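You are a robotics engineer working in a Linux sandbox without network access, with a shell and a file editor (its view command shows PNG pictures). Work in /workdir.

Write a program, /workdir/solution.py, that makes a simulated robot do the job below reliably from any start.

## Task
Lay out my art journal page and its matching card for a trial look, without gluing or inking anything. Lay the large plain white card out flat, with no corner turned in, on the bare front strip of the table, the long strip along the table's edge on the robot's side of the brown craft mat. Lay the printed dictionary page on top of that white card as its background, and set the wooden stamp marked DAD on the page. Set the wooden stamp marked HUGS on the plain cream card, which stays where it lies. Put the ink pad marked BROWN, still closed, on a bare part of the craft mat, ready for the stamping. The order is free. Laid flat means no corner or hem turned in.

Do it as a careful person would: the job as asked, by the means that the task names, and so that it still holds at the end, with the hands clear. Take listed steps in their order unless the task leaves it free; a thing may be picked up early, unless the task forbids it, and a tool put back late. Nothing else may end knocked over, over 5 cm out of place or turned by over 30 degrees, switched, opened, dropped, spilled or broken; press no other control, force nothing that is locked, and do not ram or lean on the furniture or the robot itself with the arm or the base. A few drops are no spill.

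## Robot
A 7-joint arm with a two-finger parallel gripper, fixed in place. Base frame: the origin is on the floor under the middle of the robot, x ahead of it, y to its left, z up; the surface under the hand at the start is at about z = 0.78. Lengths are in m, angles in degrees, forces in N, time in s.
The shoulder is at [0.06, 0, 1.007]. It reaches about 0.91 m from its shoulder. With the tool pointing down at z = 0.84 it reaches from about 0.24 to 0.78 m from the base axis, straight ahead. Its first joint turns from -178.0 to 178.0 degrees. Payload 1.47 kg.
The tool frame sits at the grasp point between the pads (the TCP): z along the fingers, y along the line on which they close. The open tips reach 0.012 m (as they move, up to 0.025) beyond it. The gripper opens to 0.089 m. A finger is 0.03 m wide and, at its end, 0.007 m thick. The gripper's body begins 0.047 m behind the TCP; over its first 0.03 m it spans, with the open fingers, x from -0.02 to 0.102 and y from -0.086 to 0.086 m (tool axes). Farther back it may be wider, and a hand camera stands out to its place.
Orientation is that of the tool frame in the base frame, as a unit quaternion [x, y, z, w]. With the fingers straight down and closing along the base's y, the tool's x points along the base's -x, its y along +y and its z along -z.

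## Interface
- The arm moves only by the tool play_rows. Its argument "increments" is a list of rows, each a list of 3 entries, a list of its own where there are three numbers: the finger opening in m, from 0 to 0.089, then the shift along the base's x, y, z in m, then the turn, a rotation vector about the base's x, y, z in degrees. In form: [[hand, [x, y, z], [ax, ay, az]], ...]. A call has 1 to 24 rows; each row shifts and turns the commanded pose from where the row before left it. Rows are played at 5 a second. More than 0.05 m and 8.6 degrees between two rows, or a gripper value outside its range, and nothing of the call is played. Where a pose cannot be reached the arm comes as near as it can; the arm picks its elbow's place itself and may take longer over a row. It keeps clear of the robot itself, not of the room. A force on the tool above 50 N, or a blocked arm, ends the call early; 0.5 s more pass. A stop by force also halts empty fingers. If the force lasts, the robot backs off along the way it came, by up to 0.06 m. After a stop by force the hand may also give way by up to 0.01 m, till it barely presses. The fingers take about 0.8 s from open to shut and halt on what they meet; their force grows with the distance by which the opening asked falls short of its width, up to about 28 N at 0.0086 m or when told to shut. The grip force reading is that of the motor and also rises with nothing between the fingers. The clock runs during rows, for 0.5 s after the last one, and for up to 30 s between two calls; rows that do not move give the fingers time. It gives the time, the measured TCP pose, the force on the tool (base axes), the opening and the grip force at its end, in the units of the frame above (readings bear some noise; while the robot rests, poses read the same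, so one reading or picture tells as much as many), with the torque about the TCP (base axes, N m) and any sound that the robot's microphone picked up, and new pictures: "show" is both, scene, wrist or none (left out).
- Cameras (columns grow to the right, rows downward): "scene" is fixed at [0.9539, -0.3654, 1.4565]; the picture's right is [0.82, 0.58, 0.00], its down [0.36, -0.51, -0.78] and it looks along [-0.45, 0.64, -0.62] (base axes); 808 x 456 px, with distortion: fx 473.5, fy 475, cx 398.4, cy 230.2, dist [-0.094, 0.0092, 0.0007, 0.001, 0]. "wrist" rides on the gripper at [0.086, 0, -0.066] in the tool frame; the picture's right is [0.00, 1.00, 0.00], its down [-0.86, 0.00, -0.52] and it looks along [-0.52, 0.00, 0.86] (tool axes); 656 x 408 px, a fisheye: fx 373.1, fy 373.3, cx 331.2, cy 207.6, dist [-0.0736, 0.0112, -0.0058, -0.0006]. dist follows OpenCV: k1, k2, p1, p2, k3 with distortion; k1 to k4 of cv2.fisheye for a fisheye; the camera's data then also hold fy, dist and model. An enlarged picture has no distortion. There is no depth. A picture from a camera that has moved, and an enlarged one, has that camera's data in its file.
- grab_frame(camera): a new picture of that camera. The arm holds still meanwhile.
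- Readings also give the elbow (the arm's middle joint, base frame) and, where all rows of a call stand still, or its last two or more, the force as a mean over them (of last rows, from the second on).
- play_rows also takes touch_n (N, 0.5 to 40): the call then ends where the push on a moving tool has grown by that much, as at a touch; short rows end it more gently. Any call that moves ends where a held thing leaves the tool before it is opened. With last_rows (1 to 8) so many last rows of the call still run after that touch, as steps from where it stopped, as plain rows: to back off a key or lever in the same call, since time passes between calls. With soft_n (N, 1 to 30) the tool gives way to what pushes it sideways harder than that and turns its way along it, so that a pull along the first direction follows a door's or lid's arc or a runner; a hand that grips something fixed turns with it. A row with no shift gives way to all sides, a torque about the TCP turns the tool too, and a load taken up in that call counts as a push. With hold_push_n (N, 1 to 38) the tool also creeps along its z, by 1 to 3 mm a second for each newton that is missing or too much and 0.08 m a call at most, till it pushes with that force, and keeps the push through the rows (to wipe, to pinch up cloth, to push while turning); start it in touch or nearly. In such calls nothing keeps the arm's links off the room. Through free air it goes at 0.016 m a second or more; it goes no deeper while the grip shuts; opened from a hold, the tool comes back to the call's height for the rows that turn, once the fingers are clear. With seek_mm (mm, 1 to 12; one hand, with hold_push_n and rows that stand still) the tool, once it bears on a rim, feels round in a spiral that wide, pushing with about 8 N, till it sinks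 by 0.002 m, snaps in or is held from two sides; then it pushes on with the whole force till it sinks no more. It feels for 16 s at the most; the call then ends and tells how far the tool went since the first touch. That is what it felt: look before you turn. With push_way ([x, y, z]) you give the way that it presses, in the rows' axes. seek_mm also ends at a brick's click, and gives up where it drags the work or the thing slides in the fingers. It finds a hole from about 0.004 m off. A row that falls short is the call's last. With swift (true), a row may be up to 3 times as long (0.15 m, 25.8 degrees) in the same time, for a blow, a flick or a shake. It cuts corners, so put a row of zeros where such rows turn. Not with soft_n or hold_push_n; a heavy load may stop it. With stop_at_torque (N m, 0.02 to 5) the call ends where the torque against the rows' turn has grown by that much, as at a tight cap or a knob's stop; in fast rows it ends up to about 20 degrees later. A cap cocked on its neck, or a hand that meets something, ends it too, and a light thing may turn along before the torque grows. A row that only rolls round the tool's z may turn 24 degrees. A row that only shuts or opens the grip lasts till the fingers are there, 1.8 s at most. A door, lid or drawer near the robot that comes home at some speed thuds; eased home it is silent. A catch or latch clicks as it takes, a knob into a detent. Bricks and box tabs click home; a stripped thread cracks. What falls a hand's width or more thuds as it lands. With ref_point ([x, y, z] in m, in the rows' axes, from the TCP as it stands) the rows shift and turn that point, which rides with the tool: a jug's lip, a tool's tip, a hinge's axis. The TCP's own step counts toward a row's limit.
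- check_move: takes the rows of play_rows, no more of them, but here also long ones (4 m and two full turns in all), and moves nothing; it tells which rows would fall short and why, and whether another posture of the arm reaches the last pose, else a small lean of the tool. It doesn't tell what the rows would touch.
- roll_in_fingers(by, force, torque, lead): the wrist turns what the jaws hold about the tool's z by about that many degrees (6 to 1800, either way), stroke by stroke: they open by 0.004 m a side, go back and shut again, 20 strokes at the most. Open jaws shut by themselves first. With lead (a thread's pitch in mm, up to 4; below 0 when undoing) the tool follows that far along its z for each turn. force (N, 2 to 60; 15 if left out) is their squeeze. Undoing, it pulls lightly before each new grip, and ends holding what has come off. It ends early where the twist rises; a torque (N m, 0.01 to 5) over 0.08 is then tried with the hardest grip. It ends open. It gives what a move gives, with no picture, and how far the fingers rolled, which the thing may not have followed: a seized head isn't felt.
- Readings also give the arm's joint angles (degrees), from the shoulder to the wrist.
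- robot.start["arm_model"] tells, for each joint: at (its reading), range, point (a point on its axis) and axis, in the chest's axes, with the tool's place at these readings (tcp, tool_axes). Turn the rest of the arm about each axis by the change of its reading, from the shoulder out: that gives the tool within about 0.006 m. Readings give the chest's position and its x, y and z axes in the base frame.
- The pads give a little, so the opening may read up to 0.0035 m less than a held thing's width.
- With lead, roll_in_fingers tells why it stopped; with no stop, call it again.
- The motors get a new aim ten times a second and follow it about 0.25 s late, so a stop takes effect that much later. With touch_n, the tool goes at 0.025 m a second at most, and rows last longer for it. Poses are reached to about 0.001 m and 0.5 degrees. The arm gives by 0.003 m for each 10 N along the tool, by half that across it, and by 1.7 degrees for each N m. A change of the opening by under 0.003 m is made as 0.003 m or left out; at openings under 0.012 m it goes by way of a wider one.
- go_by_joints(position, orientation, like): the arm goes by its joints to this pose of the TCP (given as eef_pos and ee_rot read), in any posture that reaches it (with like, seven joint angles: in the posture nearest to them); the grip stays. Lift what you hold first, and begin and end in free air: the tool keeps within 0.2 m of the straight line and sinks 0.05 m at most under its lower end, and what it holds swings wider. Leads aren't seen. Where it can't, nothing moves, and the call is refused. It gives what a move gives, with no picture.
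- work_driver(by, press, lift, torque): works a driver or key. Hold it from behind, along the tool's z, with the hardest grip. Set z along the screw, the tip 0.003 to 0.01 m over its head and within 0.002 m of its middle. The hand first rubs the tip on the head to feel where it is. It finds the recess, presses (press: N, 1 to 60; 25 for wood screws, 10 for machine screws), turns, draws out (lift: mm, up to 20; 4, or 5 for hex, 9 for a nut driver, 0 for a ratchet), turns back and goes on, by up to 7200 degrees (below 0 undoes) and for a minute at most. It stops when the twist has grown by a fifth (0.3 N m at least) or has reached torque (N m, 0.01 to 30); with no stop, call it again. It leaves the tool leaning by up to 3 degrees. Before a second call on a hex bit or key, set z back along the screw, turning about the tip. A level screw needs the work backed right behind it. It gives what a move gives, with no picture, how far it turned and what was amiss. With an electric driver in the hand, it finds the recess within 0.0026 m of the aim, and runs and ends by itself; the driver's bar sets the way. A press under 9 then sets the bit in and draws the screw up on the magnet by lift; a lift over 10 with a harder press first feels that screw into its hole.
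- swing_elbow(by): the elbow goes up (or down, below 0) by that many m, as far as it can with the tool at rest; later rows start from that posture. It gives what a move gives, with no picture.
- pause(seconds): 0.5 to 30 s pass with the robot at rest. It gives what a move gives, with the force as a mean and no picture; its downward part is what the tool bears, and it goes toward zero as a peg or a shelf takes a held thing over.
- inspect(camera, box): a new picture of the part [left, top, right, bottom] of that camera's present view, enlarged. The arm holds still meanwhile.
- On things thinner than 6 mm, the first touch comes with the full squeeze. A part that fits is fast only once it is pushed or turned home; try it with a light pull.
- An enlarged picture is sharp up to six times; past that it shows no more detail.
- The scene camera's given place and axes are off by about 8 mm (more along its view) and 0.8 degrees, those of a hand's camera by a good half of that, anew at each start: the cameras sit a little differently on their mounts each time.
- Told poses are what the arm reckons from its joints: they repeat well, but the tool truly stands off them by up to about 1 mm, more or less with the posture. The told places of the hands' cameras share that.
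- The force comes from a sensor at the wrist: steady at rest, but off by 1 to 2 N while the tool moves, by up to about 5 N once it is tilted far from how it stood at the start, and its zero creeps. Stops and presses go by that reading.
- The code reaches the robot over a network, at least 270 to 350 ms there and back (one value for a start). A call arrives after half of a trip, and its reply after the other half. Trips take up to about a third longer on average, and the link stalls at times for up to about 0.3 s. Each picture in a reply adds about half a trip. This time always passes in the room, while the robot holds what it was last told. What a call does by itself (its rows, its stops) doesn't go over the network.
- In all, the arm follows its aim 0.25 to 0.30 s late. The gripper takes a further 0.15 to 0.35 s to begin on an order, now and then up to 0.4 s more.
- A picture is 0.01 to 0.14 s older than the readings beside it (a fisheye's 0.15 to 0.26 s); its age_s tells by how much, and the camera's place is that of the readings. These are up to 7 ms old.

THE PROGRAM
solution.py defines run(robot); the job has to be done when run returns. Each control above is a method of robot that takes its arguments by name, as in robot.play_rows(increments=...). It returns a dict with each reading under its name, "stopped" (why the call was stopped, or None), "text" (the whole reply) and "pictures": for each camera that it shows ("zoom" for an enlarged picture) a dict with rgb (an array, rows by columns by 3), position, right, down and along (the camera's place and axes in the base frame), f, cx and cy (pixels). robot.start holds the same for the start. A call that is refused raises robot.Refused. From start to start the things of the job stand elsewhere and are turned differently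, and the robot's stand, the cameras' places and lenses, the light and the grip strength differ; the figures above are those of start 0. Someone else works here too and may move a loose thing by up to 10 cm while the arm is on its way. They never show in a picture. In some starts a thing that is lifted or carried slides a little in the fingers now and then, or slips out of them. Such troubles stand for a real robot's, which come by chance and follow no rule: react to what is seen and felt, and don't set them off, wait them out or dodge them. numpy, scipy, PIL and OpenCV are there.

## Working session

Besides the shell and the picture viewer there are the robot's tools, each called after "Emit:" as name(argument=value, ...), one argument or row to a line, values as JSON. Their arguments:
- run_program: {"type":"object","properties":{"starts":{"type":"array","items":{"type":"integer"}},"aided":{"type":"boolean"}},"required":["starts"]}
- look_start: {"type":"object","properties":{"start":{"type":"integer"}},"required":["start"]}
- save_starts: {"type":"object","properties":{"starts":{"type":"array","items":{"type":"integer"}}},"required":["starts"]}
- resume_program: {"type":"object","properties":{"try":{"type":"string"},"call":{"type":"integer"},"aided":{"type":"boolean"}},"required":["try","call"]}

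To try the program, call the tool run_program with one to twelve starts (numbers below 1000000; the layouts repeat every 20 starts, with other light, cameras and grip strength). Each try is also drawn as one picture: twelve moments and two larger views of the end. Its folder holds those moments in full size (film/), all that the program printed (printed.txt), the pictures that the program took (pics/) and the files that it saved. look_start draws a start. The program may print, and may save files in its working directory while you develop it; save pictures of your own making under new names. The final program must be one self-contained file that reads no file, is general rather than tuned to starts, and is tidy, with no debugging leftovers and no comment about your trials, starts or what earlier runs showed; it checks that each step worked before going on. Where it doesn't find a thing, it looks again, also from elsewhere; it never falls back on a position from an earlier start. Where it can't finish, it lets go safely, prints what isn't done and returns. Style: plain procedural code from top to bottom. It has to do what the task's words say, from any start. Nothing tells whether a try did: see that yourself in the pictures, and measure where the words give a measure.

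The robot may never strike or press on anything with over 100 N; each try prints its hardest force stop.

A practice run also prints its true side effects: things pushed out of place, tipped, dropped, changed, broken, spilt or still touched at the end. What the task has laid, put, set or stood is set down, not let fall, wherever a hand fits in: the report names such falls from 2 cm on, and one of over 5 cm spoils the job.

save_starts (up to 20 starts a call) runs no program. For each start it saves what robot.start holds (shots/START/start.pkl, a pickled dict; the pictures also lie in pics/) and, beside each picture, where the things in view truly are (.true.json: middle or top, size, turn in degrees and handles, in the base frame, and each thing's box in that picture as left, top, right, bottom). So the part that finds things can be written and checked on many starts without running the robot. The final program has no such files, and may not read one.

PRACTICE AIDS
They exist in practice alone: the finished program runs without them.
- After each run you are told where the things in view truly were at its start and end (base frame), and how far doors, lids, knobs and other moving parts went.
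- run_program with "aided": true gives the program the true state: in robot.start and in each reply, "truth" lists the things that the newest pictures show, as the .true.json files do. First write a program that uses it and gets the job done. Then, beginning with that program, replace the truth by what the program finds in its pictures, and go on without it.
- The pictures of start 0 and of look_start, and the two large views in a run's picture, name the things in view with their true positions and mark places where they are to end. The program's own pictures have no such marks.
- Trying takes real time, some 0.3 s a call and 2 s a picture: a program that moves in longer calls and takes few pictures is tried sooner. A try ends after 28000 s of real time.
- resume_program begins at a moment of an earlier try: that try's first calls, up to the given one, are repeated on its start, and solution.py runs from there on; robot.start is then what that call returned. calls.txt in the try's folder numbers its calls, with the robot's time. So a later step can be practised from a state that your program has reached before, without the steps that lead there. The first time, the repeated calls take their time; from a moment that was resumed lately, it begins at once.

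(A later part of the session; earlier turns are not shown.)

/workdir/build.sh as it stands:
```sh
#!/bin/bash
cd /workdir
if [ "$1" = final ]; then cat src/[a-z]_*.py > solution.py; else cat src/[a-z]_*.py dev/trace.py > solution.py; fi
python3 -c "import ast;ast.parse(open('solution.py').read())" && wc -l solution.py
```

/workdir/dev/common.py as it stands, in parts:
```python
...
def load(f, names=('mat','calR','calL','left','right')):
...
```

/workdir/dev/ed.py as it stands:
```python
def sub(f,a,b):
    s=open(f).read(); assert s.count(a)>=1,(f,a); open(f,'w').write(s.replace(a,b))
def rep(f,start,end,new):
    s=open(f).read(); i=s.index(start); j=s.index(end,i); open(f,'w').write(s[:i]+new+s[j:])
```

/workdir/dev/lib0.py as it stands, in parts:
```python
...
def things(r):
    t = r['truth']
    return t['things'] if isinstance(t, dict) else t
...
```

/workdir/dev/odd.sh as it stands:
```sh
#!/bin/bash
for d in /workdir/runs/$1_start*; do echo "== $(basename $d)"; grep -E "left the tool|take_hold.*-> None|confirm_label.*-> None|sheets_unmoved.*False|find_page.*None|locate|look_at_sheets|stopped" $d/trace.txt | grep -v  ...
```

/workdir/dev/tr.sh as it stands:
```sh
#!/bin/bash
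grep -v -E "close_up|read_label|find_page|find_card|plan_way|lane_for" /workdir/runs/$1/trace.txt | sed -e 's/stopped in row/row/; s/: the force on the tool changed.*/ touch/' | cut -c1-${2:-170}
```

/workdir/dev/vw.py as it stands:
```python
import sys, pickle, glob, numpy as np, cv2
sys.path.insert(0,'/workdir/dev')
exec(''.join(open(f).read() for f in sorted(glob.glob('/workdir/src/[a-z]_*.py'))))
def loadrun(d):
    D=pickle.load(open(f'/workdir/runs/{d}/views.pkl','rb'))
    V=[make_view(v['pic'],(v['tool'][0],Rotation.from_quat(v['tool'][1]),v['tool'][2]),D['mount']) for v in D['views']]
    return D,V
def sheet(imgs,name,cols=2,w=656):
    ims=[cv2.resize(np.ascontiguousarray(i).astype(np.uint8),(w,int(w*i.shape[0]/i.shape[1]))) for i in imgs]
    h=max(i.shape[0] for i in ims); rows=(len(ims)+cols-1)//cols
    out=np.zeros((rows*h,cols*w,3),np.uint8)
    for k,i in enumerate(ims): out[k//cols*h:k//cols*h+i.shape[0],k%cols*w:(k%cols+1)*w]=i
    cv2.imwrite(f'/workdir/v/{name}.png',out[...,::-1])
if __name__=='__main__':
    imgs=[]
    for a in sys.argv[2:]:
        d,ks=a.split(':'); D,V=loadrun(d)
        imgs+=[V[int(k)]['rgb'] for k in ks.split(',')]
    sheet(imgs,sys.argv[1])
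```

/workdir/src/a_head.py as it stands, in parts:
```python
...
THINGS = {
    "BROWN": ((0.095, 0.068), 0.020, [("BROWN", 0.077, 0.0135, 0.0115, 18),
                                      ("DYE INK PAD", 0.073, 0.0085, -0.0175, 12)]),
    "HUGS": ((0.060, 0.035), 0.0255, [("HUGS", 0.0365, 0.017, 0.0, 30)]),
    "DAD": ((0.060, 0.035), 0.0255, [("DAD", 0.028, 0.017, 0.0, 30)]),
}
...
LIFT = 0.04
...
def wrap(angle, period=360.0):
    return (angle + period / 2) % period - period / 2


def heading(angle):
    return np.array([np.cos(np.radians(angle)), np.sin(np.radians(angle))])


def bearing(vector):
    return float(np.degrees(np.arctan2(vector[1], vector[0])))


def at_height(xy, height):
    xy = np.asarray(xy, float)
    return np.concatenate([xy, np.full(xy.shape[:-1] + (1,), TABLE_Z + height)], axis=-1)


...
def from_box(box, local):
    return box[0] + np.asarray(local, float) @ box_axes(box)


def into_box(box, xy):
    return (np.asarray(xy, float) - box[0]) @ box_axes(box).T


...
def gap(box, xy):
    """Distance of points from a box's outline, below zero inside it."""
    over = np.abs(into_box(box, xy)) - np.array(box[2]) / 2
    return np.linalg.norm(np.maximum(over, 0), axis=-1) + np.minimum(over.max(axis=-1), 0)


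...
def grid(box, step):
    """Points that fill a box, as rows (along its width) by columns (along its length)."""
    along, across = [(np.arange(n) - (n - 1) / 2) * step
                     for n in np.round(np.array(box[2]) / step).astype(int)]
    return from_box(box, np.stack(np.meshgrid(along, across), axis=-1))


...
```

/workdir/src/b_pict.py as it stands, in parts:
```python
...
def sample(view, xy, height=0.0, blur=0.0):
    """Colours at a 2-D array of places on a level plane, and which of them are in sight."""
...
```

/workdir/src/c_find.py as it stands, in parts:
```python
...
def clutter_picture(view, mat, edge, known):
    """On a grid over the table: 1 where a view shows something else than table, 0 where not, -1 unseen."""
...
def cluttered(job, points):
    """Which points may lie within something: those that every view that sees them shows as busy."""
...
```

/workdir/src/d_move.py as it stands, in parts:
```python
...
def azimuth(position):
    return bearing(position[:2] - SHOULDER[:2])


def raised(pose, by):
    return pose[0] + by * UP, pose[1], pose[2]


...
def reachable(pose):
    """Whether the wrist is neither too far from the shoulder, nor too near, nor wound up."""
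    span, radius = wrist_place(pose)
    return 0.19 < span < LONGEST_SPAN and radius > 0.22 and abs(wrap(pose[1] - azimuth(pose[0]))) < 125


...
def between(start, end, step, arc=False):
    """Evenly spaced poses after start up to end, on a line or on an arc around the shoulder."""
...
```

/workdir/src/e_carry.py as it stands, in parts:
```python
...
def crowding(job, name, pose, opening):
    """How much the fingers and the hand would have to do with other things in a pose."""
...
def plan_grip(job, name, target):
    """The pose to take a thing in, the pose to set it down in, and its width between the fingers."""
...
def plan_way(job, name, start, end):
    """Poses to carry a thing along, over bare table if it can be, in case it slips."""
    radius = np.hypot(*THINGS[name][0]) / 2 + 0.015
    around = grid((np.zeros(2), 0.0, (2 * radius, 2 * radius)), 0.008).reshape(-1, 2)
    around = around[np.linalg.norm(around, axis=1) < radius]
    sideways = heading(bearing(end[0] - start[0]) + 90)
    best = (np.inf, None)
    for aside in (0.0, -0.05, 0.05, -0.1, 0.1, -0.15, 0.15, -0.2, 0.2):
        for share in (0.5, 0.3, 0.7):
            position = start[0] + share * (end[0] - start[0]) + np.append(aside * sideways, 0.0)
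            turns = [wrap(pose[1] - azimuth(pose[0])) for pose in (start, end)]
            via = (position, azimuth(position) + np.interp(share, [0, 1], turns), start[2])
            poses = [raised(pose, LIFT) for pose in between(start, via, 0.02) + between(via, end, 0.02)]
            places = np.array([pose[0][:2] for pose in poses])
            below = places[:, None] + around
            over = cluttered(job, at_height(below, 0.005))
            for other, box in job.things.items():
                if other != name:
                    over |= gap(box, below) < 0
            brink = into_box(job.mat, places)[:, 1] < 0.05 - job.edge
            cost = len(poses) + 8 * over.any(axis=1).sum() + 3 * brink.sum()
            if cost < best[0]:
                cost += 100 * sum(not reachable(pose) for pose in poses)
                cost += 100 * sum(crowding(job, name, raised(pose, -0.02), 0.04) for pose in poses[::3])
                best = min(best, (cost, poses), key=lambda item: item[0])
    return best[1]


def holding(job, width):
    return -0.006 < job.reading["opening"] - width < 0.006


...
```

```bash
cd /workdir; dev/odd.sh 012 | grep -v look_at_sheets; dev/tr.sh 012_start203 150 | awk '$1>190'
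```

```text
== 012_start200
 289.5 locate  BROWN -> B(-0.0084 -0.0703 a63.1) 
== 012_start201
 314.4 locate  BROWN -> B(-0.0089 -0.0717 a-174.0) 
== 012_start202
 329.5 locate  BROWN -> B(-0.0122 -0.0715 a78.9) 
== 012_start203
 209.3 confirm_label view BROWN B(0.2791 -0.3801 a-78.0) 0.012 -> None 
 209.3 take_hold  BROWN (-0.0100 -0.0700) -> None o 0.0883
 214.6 locate  BROWN -> B(0.3777 -0.3799 a-78.0) 
 293.1     play 21 {} P(0.2304 -0.0795 h0.0741 y-48 t31) o 0.0224 row 12: the held thing left the tool; the commanded pose is now 
 297.3 confirm_label view HUGS B(0.2366 -0.0735 a-137.2) 0.012 -> None 
 301.6 locate  HUGS -> B(0.2618 -0.0676 a-134.0) 
 359.4     play 29 {} P(-0.2224 -0.3441 h0.0706 y55 t0) o 0.0237 row 17: the held thing left the tool; the commanded pose is now t
 363.5 confirm_label view DAD B(-0.2220 -0.3438 a-35.2) 0.012 -> None 
 367.6 locate  DAD -> B(-0.2855 -0.3457 a-29.0) 
 390.5     play 22 {} P(-0.0957 -0.3426 h0.0702 y44 t0) o 0.0232 row 16: the held thing left the tool; the commanded pose is now t
 394.7 confirm_label view DAD B(-0.0957 -0.3423 a-46.5) 0.012 -> None 
 399.0 locate  DAD -> B(-0.1573 -0.3442 a-40.0) 
 454.5 locate  BROWN -> B(-0.0113 -0.0698 a-27.0) 
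== 012_start205
 297.2 locate  BROWN -> B(-0.0096 -0.0673 a-48.1) 
== 012_start206
== 012_start208
 200.7 confirm_label view BROWN B(0.2801 -0.2798 a35.0) 0.012 -> None 
 200.7 take_hold  BROWN (-0.0300 -0.0700) -> None o 0.0890
 205.3 locate  BROWN -> B(0.2415 -0.3180 a35.0) 
 346.1 locate  BROWN -> B(-0.0276 -0.0694 a70.0) 
== 012_start212
== 012_start216
 302.0     play 28 {} P(0.1882 -0.1372 h0.0732 y-18 t18) o 0.0233 row 20: the held thing left the tool; the commanded pose is now 
 305.7 confirm_label view HUGS B(0.1899 -0.1325 a-107.8) 0.012 -> None 
 309.2 locate  HUGS -> B(0.2132 -0.1866 a-113.9) 
 328.4     play 18 {} P(0.1399 0.0160 h0.0740 y-1 t18) o 0.0235 row 18: the held thing left the tool; the commanded pose is now th
 390.6 locate  BROWN -> B(-0.0107 -0.0694 a101.1) 
== 012_start217
 221.4     play 35 {} P(0.4440 -0.1984 h0.0740 y39 t37) o 0.0229 row 12: the held thing left the tool; the commanded pose is now t
 226.1 confirm_label view HUGS B(0.4374 -0.1907 a-51.1) 0.012 -> None 
 231.1 locate  HUGS -> B(0.4988 -0.1941 a-51.0) 
 252.7     play 32 {} P(0.3220 -0.2086 h0.0724 y-98 t10) o 0.0223 row 15: the held thing left the tool; the commanded pose is now 
 256.7 confirm_label view HUGS B(0.3255 -0.2083 a-7.4) 0.012 -> None 
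 261.8 locate  HUGS -> B(0.3831 -0.2066 a-37.0) 
 318.6     play 25 {} P(-0.1648 -0.3591 h0.0699 y-39 t-0) o 0.0229 row 16: the held thing left the tool; the commanded pose is now
 322.4 confirm_label view DAD B(-0.1641 -0.3581 a50.5) 0.012 -> None 
 327.6 locate  DAD -> B(-0.2223 -0.3671 a65.0) 
 381.4 locate  BROWN -> B(-0.0092 -0.0706 a82.0) 
== 012_start220
 290.4 locate  BROWN -> B(-0.0106 -0.0696 a48.1) 
== 012_start221
 298.4 locate  BROWN -> B(-0.0112 -0.0723 a-173.1) 
 192.2     play 52 {'hold_push_n': 5.0} P(0.0310 -0.3183 h0.0234 y-36 t12) F [0.1, -0.2, 3.8] T [0.03, 0.06, 0.03] o 0.0696 
 194.5 slide  [[(-0.0329 -0.3037) 95.3] [(0.0237 -0.3297) 95.3] [(0.0237 -0.3297) 8.787]] 0.07 5 -> True 
 198.6     snapshot 31 P(0.0233 -0.3871 h0.2770 y0 t22) q [50.4, -38.8, -4.3, 143.2, -4.0, 53.7, 3.1]
 198.6 look_at_sheets page B(0.0230 -0.3341 a0.4) card B(0.0200 -0.3453 a0.4) cream B(0.1408 0.0206 a117.4) unc 0.0055
 198.6 plan_grip  BROWN (-0.0100 -0.0700) -> [P(0.2791 -0.3801 h0.0227 y12 t0) P(-0.0100 -0.0700 h0.0227 y48 t0) 0.068] 
 207.6     go_by_joints [ 44  -4 -32 118  -2  65 -44] [ 10  -3   1 118   0  65 -46]
 207.6     right_elbow [ 44  -4 -32 118  -2  65 -44] [ 10  -3   1 118   0  65 -46]
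 209.3     snapshot 32 P(0.2791 -0.3799 h0.0879 y12 t0) q [9.6, 5.3, 1.3, 128.1, 0.0, 46.7, -46.0]
 209.3 confirm_label view BROWN B(0.2791 -0.3801 a-78.0) 0.012 -> None 
 209.3 take_hold  BROWN (-0.0100 -0.0700) -> None o 0.0883
 214.6     snapshot 33 P(0.2481 -0.4247 h0.2465 y-34 t22) q [2.9, -31.8, 7.2, 143.9, 5.7, 45.5, -4.4]
 214.6 locate  BROWN -> B(0.3777 -0.3799 a-78.0) 
 214.6 plan_grip  BROWN (-0.0100 -0.0700) -> [P(0.3777 -0.3799 h0.0227 y12 t0) P(-0.0100 -0.0700 h0.0227 y63 t0) 0.068] 
 220.4     snapshot 35 P(0.3775 -0.3797 h0.0888 y12 t0) q [4.9, 15.6, -3.3, 114.2, 1.3, 50.1, -56.0]
 220.4 confirm_label view BROWN B(0.3777 -0.3799 a-78.0) 0.012 -> B(0.3783 -0.3802 a-78.0) 
 222.7     snapshot 36 P(0.3782 -0.3802 h0.0623 y12 t0) q [4.7, 18.1, -3.1, 115.5, 1.5, 46.3, -56.2]
 222.7 confirm_label view BROWN B(0.3783 -0.3802 a-78.0) 0.004 -> B(0.3786 -0.3811 a-78.0) 
 227.9     play 11 {'touch_n': 7.0} P(0.3785 -0.3812 h0.0231 y12 t-0) F [0.2, -0.6, 0.0] T [0.09, 0.03, 0.01] o 0.0883 
 231.2 take_hold  BROWN (-0.0100 -0.0700) -> [P(-0.0100 -0.0700 h0.0227 y63 t0) 0.068] o 0.0680
 242.3     play 8 {'touch_n': 4.0} P(-0.0094 -0.0702 h0.0413 y63 t0) F [0.1, -0.4, -0.7] T [0.07, 0.01, 0.0] o 0.068 
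 246.4     play 19 {'touch_n': 2.5} P(-0.0095 -0.0701 h0.0244 y63 t0) F [0.4, -0.5, 0.1] T [0.1, 0.01, 0.01] o 0.068 row 16 touch
 251.4 set_down  -> None 
 252.8     snapshot 37 P(-0.0095 -0.0703 h0.0894 y63 t-0) q [40.8, 52.9, 13.5, 54.9, -11.2, 73.4, -55.4]
 252.8 confirm_label view BROWN B(-0.0090 -0.0702 a-27.1) 0.012 -> B(-0.0101 -0.0691 a-27.0) 
 252.8 carry  BROWN (-0.0100 -0.0700)  -> None 
 263.2     play 11 {'touch_n': 2.0} P(-0.0102 -0.0588 h0.0493 y3 t12) F [0.1, -0.4, 0.2] T [0.06, 0.0, 0.02] o 0.0035 row 8 touch
 264.7 feel_lid  -> None 
 270.2     snapshot 38 P(0.1416 -0.0341 h0.2465 y-0 t22) q [31.0, 38.0, 6.1, 61.4, -0.1, 59.0, -9.7]
 270.2 plan_grip  HUGS (0.1399 0.0203) -> [P(0.3360 -0.0442 h0.0344 y-54 t31) P(0.1347 0.0138 h0.0344 y-39 t31) 0.035] 
 276.3     snapshot 39 P(0.3353 -0.0437 h0.0992 y-54 t31) q [34.2, 53.3, -15.9, 63.9, -8.1, 39.0, 41.4]
 276.3 confirm_label view HUGS B(0.3427 -0.0393 a-144.0) 0.012 -> B(0.3424 -0.0398 a-145.0) 
 279.6     snapshot 40 P(0.3357 -0.0447 h0.0730 y-55 t31) q [34.7, 55.0, -16.5, 65.6, -8.3, 35.6, 43.6]
 279.6 confirm_label view HUGS B(0.3424 -0.0398 a-145.0) 0.004 -> B(0.3426 -0.0400 a-145.0) 
 286.0     play 11 {'touch_n': 7.0} P(0.3355 -0.0453 h0.0344 y-56 t31) F [0.2, -0.1, 0.3] T [0.02, 0.05, 0.01] o 0.0888 
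 289.8 take_hold  HUGS (0.1399 0.0203) -> [P(0.1347 0.0138 h0.0344 y-39 t31) 0.035] o 0.0352
 293.1     play 21 {} P(0.2304 -0.0795 h0.0741 y-48 t31) F [0.0, -0.5, 0.1] T [0.05, -0.01, 0.03] o 0.0224 row 12: the held thing left the tool; the c
 297.3     snapshot 41 P(0.2305 -0.0791 h0.1393 y-48 t31) q [46.0, 34.6, -18.4, 89.3, -13.6, 32.5, 45.6]
 297.3 confirm_label view HUGS B(0.2366 -0.0735 a-137.2) 0.012 -> None 
 301.6     snapshot 42 P(0.2200 -0.1264 h0.2460 y-17 t22) q [31.0, 20.2, -3.9, 88.7, 1.6, 49.2, -0.9]
 301.6 locate  HUGS -> B(0.2618 -0.0676 a-134.0) 
 301.6 plan_grip  HUGS (0.1399 0.0203) -> [P(0.2570 -0.0725 h0.0342 y-44 t25) P(0.1372 0.0141 h0.0342 y-24 t25) 0.035] 
 306.6     snapshot 44 P(0.2585 -0.0722 h0.0992 y-44 t25) q [37.9, 41.3, -12.7, 81.9, -6.1, 35.4, 33.2]
 306.6 confirm_label view HUGS B(0.2618 -0.0676 a-134.0) 0.012 -> B(0.2588 -0.0688 a-134.0) 
 308.9     snapshot 45 P(0.2534 -0.0747 h0.0734 y-44 t24) q [38.0, 42.9, -12.4, 83.3, -6.0, 33.1, 33.8]
 308.9 confirm_label view HUGS B(0.2588 -0.0688 a-134.0) 0.004 -> B(0.2589 -0.0690 a-134.0) 
 313.8     play 11 {'touch_n': 7.0} P(0.2546 -0.0744 h0.0339 y-44 t25) F [0.2, -0.1, 0.2] T [0.03, 0.03, 0.01] o 0.0888 
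 317.5 take_hold  HUGS (0.1399 0.0203) -> [P(0.1372 0.0141 h0.0342 y-24 t25) 0.035] o 0.0387
 324.0     play 6 {'touch_n': 4.0} P(0.1371 0.0127 h0.0527 y-23 t25) F [0.0, -0.4, 0.0] T [0.05, 0.03, 0.04] o 0.0387 
 328.8     play 20 {'touch_n': 2.5} P(0.1369 0.0126 h0.0349 y-24 t25) F [-0.1, -0.3, 1.3] T [0.07, -0.02, 0.03] o 0.0347 row 19 touch
 334.4 set_down  -> None 
 336.3     snapshot 46 P(0.1369 0.0124 h0.0996 y-24 t25) q [39.9, 52.8, -3.1, 61.3, -7.0, 42.1, 21.2]
 336.3 confirm_label view HUGS B(0.1399 0.0164 a-113.5) 0.012 -> B(0.1390 0.0186 a-114.0) 
 336.3 carry  HUGS (0.1399 0.0203)  -> None 
 336.3 plan_grip  DAD (0.0215 -0.3397) -> [P(-0.4306 -0.3497 h0.0301 y71 t0) P(0.0215 -0.3397 h0.0301 y30 t0) 0.035] 
 344.2     snapshot 47 P(-0.4308 -0.3511 h0.0944 y71 t-0) q [72.7, 34.7, 26.4, 88.0, -16.7, 61.4, -13.1]
 344.2 confirm_label view DAD B(-0.4306 -0.3497 a-19.0) 0.012 -> B(-0.4297 -0.3488 a-20.0) 
 346.4     snapshot 48 P(-0.4296 -0.3480 h0.0705 y70 t0) q [72.9, 36.5, 25.6, 89.2, -17.5, 58.3, -11.8]
 346.4 confirm_label view DAD B(-0.4297 -0.3488 a-20.0) 0.004 -> B(-0.4296 -0.3485 a-20.0) 
 351.4     play 11 {'touch_n': 7.0} P(-0.4298 -0.3488 h0.0295 y70 t0) F [-0.1, -0.4, -0.4] T [0.07, -0.02, 0.0] o 0.0888 
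 355.1 take_hold  DAD (0.0215 -0.3397) -> [P(0.0215 -0.3397 h0.0301 y30 t0) 0.035] o 0.0347
 359.4     play 29 {} P(-0.2224 -0.3441 h0.0706 y55 t0) F [-0.1, -0.4, -0.1] T [0.06, -0.02, 0.02] o 0.0237 row 17: the held thing left the tool; the 
 363.5     snapshot 49 P(-0.2229 -0.3441 h0.1350 y55 t0) q [51.1, 5.8, 25.2, 119.6, -2.9, 54.9, -22.0]
 363.5 confirm_label view DAD B(-0.2220 -0.3438 a-35.2) 0.012 -> None 
 367.6     snapshot 50 P(-0.1941 -0.3914 h0.2476 y31 t22) q [50.0, -28.3, 22.7, 139.1, 16.8, 46.2, -13.2]
 367.6 locate  DAD -> B(-0.2855 -0.3457 a-29.0) 
 367.6 plan_grip  DAD (0.0215 -0.3397) -> [P(-0.2855 -0.3457 h0.0301 y61 t0) P(0.0215 -0.3397 h0.0301 y30 t0) 0.035] 
 374.1     go_by_joints [ 53   9  31 105  -5  67 -20] [ 80   8   2 105   0  67 -24]
 374.1     right_elbow [ 53   9  31 105  -5  67 -20] [ 80   8   2 105   0  67 -24]
 375.8     snapshot 52 P(-0.2853 -0.3457 h0.0959 y61 t-0) q [78.4, 14.4, 3.6, 114.6, -1.3, 51.0, -23.0]
 375.8 confirm_label view DAD B(-0.2855 -0.3457 a-29.0) 0.012 -> B(-0.2856 -0.3448 a-29.0) 
 378.0     snapshot 53 P(-0.2856 -0.3448 h0.0701 y61 t0) q [78.0, 17.1, 3.9, 115.6, -1.2, 47.6, -23.7]
 378.0 confirm_label view DAD B(-0.2856 -0.3448 a-29.0) 0.004 -> B(-0.2855 -0.3457 a-29.0) 
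 382.9     play 10 {'touch_n': 7.0} P(-0.2852 -0.3459 h0.0298 y61 t0) F [0.0, -0.5, 0.0] T [0.09, 0.0, 0.0] o 0.0888 
 386.6 take_hold  DAD (0.0215 -0.3397) -> [P(0.0215 -0.3397 h0.0301 y30 t0) 0.035] o 0.0347
 390.5     play 22 {} P(-0.0957 -0.3426 h0.0702 y44 t0) F [0.0, -0.5, 0.2] T [0.08, -0.01, 0.0] o 0.0232 row 16: the held thing left the tool; the com
 394.7     snapshot 54 P(-0.0955 -0.3421 h0.1352 y44 t0) q [63.7, -3.5, -2.7, 129.9, -0.1, 53.5, -27.7]
 394.7 confirm_label view DAD B(-0.0957 -0.3423 a-46.5) 0.012 -> None 
 399.0     snapshot 55 P(-0.0806 -0.3953 h0.2474 y16 t22) q [58.9, -37.0, 1.8, 147.2, 1.8, 47.7, -1.2]
 399.0 locate  DAD -> B(-0.1573 -0.3442 a-40.0) 
 399.0 plan_grip  DAD (0.0215 -0.3397) -> [P(-0.1573 -0.3442 h0.0301 y50 t0) P(0.0215 -0.3397 h0.0301 y30 t0) 0.035] 
 404.5     snapshot 57 P(-0.1570 -0.3449 h0.0959 y50 t0) q [66.0, 3.5, 2.5, 128.9, -0.1, 47.7, -26.2]
 404.5 confirm_label view DAD B(-0.1573 -0.3442 a-40.0) 0.012 -> B(-0.1576 -0.3437 a-41.0) 
 406.8     snapshot 58 P(-0.1573 -0.3438 h0.0697 y49 t0) q [65.8, 6.3, 2.7, 130.4, -0.3, 43.2, -25.6]
 406.8 confirm_label view DAD B(-0.1576 -0.3437 a-41.0) 0.004 -> B(-0.1570 -0.3438 a-41.0) 
 411.5     play 10 {'touch_n': 7.0} P(-0.1577 -0.3429 h0.0298 y49 t-0) F [-0.1, -0.6, -0.4] T [0.12, -0.01, 0.0] o 0.0883 
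 415.2 take_hold  DAD (0.0215 -0.3397) -> [P(0.0215 -0.3397 h0.0301 y30 t0) 0.035] o 0.0352
 421.7     play 7 {'touch_n': 4.0} P(0.0214 -0.3398 h0.0501 y30 t-0) F [0.1, -0.8, -0.9] T [0.14, 0.02, 0.0] o 0.0352 
 426.4     play 21 {'touch_n': 2.5} P(0.0212 -0.3396 h0.0308 y30 t-0) F [0.0, -0.2, -0.1] T [0.07, -0.01, 0.0] o 0.0352 row 19 touch
 431.6 set_down  -> None 
 433.6     snapshot 59 P(0.0214 -0.3394 h0.0954 y30 t0) q [51.0, -2.3, -5.8, 135.8, -0.3, 46.4, -30.0]
 433.6 confirm_label view DAD B(0.0218 -0.3409 a-59.5) 0.012 -> B(0.0213 -0.3406 a-59.0) 
 433.6 carry  DAD (0.0215 -0.3397)  -> None 
 440.4     snapshot 60 P(0.1405 -0.0346 h0.2461 y-0 t22) q [41.6, 38.2, -11.4, 61.4, 12.8, 59.7, -15.4]
 447.1     snapshot 63 P(0.0212 -0.3945 h0.2764 y-0 t22) q [50.5, -40.4, -4.0, 144.1, -4.3, 54.5, 4.0]
 447.1 look_at_sheets page B(0.0228 -0.3344 a0.4) card B(0.0198 -0.3457 a0.2) cream B(0.1415 0.0241 a117.2) unc 0.0055
 454.5     snapshot 65 P(-0.0077 -0.1227 h0.2450 y3 t22) q [51.2, 14.8, -4.0, 96.5, 1.8, 46.6, -1.3]
 454.5 locate  BROWN -> B(-0.0113 -0.0698 a-27.0) 
```

```bash
cd /workdir && python3 - <<'E'
exec(open('dev/ed.py').read())
rep('src/e_carry.py','''    sideways = heading(bearing(end[0] - start[0]) + 90)''','''def holding(''','''    sideways = np.append(heading(bearing(end[0] - start[0]) + 90), 0.0)
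    turns = [wrap(pose[1] - azimuth(pose[0])) for pose in (start, end)]
    best = (np.inf, None)
    for aside in (0.0, -0.05, 0.05, -0.1, 0.1, -0.15, 0.15, -0.2, 0.2):
        for shares in ([0.5], [0.3], [0.7], [0.1, 0.9], [0.1, 0.5], [0.5, 0.9]):
            stops = [start]
            for share in shares:
                position = start[0] + share * (end[0] - start[0]) + aside * sideways
                stops.append((position, azimuth(position) + np.interp(share, [0, 1], turns), start[2]))
            poses = [raised(pose, LIFT) for a, b in zip(stops, stops[1:] + [end]) for pose in between(a, b, 0.02)]
            places = np.array([pose[0][:2] for pose in poses])
            below = places[:, None] + around
            over = cluttered(job, at_height(below, 0.005))
            for other, box in job.things.items():
                if other != name:
                    over |= gap(box, below) < 0
            brink = into_box(job.mat, places)[:, 1] < 0.05 - job.edge
            cost = len(poses) + 4 * over.any(axis=1).sum() + 100 * over.mean(axis=1).sum() + 3 * brink.sum()
            if cost < best[0]:
                cost += 100 * sum(not reachable(pose) for pose in poses)
                cost += 100 * sum(crowding(job, name, raised(pose, -0.02), 0.04) for pose in poses[::3])
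                best = min(best, (cost, poses), key=lambda item: item[0])
    return best[1]


''')
E
cat > dev/ways.py <<'E'
import sys,re,time; sys.path.insert(0,'/workdir/dev')
exec(open('/workdir/dev/vw.py').read().split("if __name__")[0])
imgs=[]
for d in sys.argv[1:]:
    D,V=loadrun(d)
    S=[v for v,x in zip(V,D['views']) if x['kind']=='snapshot'][:7]
    job=SimpleNamespace(mat=D['mat'],things={},edge=0.47,clutter=[])
    for l in open(f'/workdir/runs/{d}/trace.txt'):
        m=re.match(r'\s*\S+ read_label view (\w+) .*-> B\((\S+) (\S+) a(\S+)\)',l)
        if m and m[1] not in job.things: job.things[m[1]]=(from_box(job.mat,[float(m[2]),float(m[3])]),float(m[4])+job.mat[1],THINGS[m[1]][0])
    job.clutter=[(v,clutter_picture(v,job.mat,job.edge,job.things)) for v in S]
    area=(from_box(job.mat,[0.3,-0.17]),job.mat[1],(0.8,0.64)); st=0.002
    P=grid(area,st); acc=np.zeros(P.shape[:2]+(3,)); n=np.zeros(P.shape[:2]+(1,))
    for v in S:
        c,s=sample(v,P); acc+=c*s[...,None]; n+=s[...,None]
    im=(acc/np.maximum(n,1)); cl=cluttered(job,at_height(P,0.005)); im[cl]=im[cl]*0.5+[120,0,0]
    im=np.ascontiguousarray(im.astype(np.uint8))
    for name,t in (('BROWN',(-0.01,-0.07)),('HUGS',(0.14,0.02))):
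        t0=time.time(); take,leave,w=plan_grip(job,name,from_box(job.mat,t)); way=plan_way(job,name,take,leave)
        for p in way: cv2.circle(im,tuple(((into_box(area,p[0][:2])+np.array(area[2])/2)/st).astype(int).tolist()),2,(0,0,255),-1)
        job.things[name]=(from_box(job.mat,t),0,THINGS[name][0])
    cv2.putText(im:=np.ascontiguousarray(im[::-1]),d[4:],(5,20),0,0.6,(255,255,0),1)
    imgs.append(im); print(d,'%.1fs'%(time.time()-t0),end='; ')
sheet(imgs,'ways',cols=4,w=400)
E
python3 dev/ways.py 012_start20{0,1,2,3,5,6,8} 012_start21{2,6,7} 010_start{104,107,109,111,113,119}
```

```text
012_start200 0.3s; 012_start201 0.4s; 012_start202 0.3s; 012_start203 0.3s; 012_start205 0.3s; 012_start206 0.4s; 012_start208 0.2s; 012_start212 0.4s; 012_start216 0.3s; 012_start217 0.4s; 010_start104 0.2s; 010_start107 0.3s; 010_start109 0.3s; 010_start111 0.3s; 010_start113 0.4s; 010_start119 0.3s; 
```

View /workdir/v/ways.png

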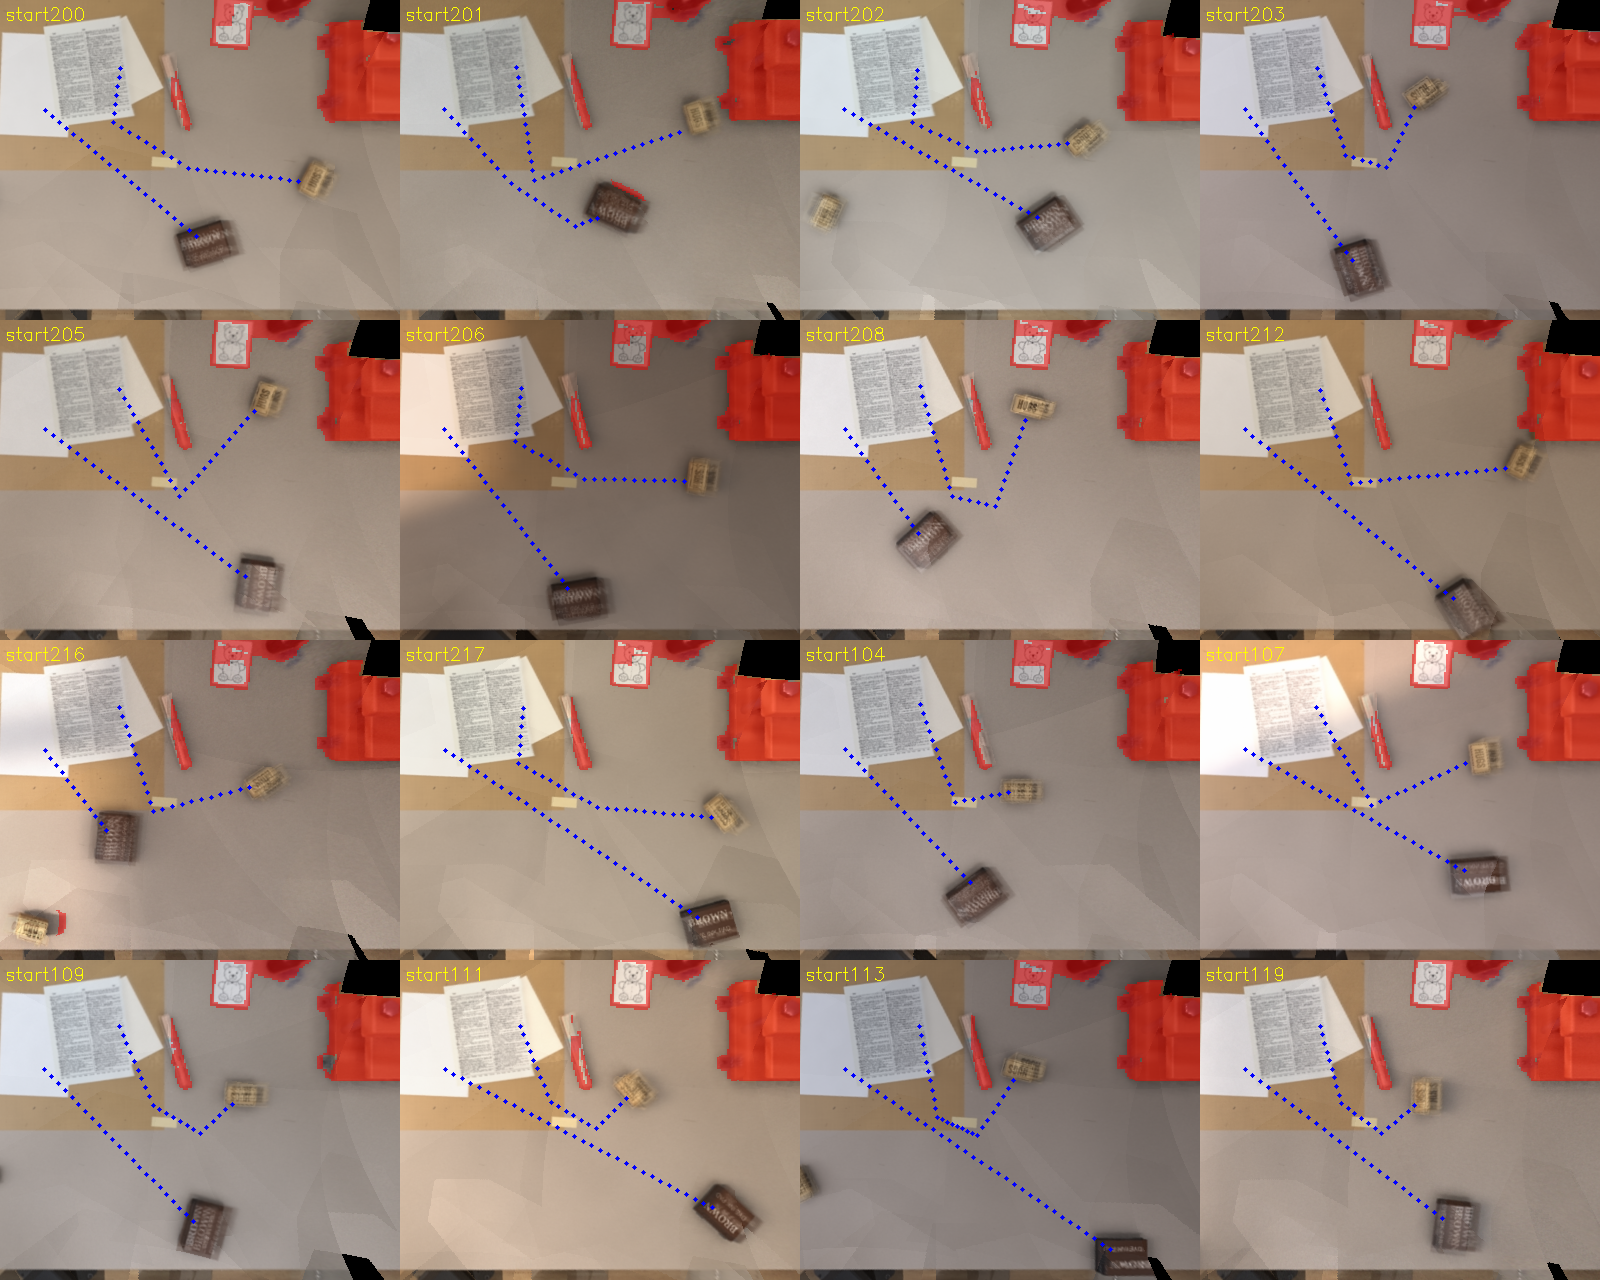

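```bash
cd /workdir; ./build.sh final; python3 -m pyflakes solution.py 2>&1 | head; python3 - <<'E'
import ast,re,pickle
src=open('/workdir/solution.py').read(); t=ast.parse(src)
names=[n.name for n in t.body if isinstance(n,(ast.FunctionDef,ast.ClassDef))]+[x.id for n in t.body if isinstance(n,ast.Assign) for x in n.targets]
print('used once:',[n for n in names if len(re.findall(r'\b'+n+r'\b',src))<2])
for f in t.body:
    if isinstance(f,ast.FunctionDef):
        st={n.id for n in ast.walk(f) if isinstance(n,ast.Name) and isinstance(n.ctx,ast.Store)}|{a.arg for a in f.args.args}
        ld={n.id for n in ast.walk(f) if isinstance(n,ast.Name) and isinstance(n.ctx,ast.Load)}
        u=st-ld-{'_'}
        if u: print(f.name,u)
print('long lines',[i+1 for i,l in enumerate(src.split('\n')) if len(l)>120])
print({tuple(round(x,2) for x in pickle.load(open(f'/workdir/shots/{s}/start.pkl','rb'))['chest position']) for s in range(20)})
E
grep -n -E "open\(|import|print\(" solution.py; grep -n -B3 -A1 "^# -----" solution.py | grep -v "^--" | head -60
```

```text
1242 solution.py
python3.13: No module named pyflakes
used once: ['run']
long lines []
{(0.0, -0.0, 1.01)}
10:from types import SimpleNamespace
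12:import cv2
13:import numpy as np
14:from scipy.optimize import least_squares
15:from scipy.spatial.transform import Rotation
1211:        print(f"The hand could not be lifted clear: {reason}")
1219:        print(f"Trouble: {reason}")
1240:        print(f"Not done: {STEPS[step]}.")
1242:        print("The trial layout is done.")
49-    """A step could not be done."""
50-
51-
52:# ---------------------------------------------------------------- geometry
53-
118-    return box[0] + change[:2], box[1] + change[2], box[2]
119-
120-
121:# ---------------------------------------------------------------- pictures
122-
249-    return shifted(box, change)
250-
251-
252:# ---------------------------------------------------------------- the mat and the table
253-
320-    return float(-into_box(mat, places[rows + 2, 0])[:, 1].mean())
321-
322-
323:# ---------------------------------------------------------------- the sheets
324-
387-    return card if len(points) * 0.005 > 0.5 * size[0] else None
388-
389-
390:# ---------------------------------------------------------------- the stamps and the ink pad
391-
465-    return box if agrees and score > 0.38 else None
466-
467-
468:# ---------------------------------------------------------------- everything else on the table
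469-
512-    return busy & ~free
513-
514-
515:# ---------------------------------------------------------------- moving the arm
516-# A pose is (TCP position, yaw, tilt): the camera's side of the hand faces the yaw,
659-    return False
660-
661-
662:# ---------------------------------------------------------------- looking
663-
766-    raise Failed(f"{name} was not found")
767-
768-
769:# ---------------------------------------------------------------- lifting and carrying
770-
943-            carry(job, name, places[nearest], is_clear)
944-
945-
946:# ---------------------------------------------------------------- sliding the sheets
947-# Paper holds on paper better than on the table: a press where two sheets lie on each
1111-    raise Failed("the sheets did not end up in their place")
1112-
1113-
1114:# ---------------------------------------------------------------- the job
1115-
```

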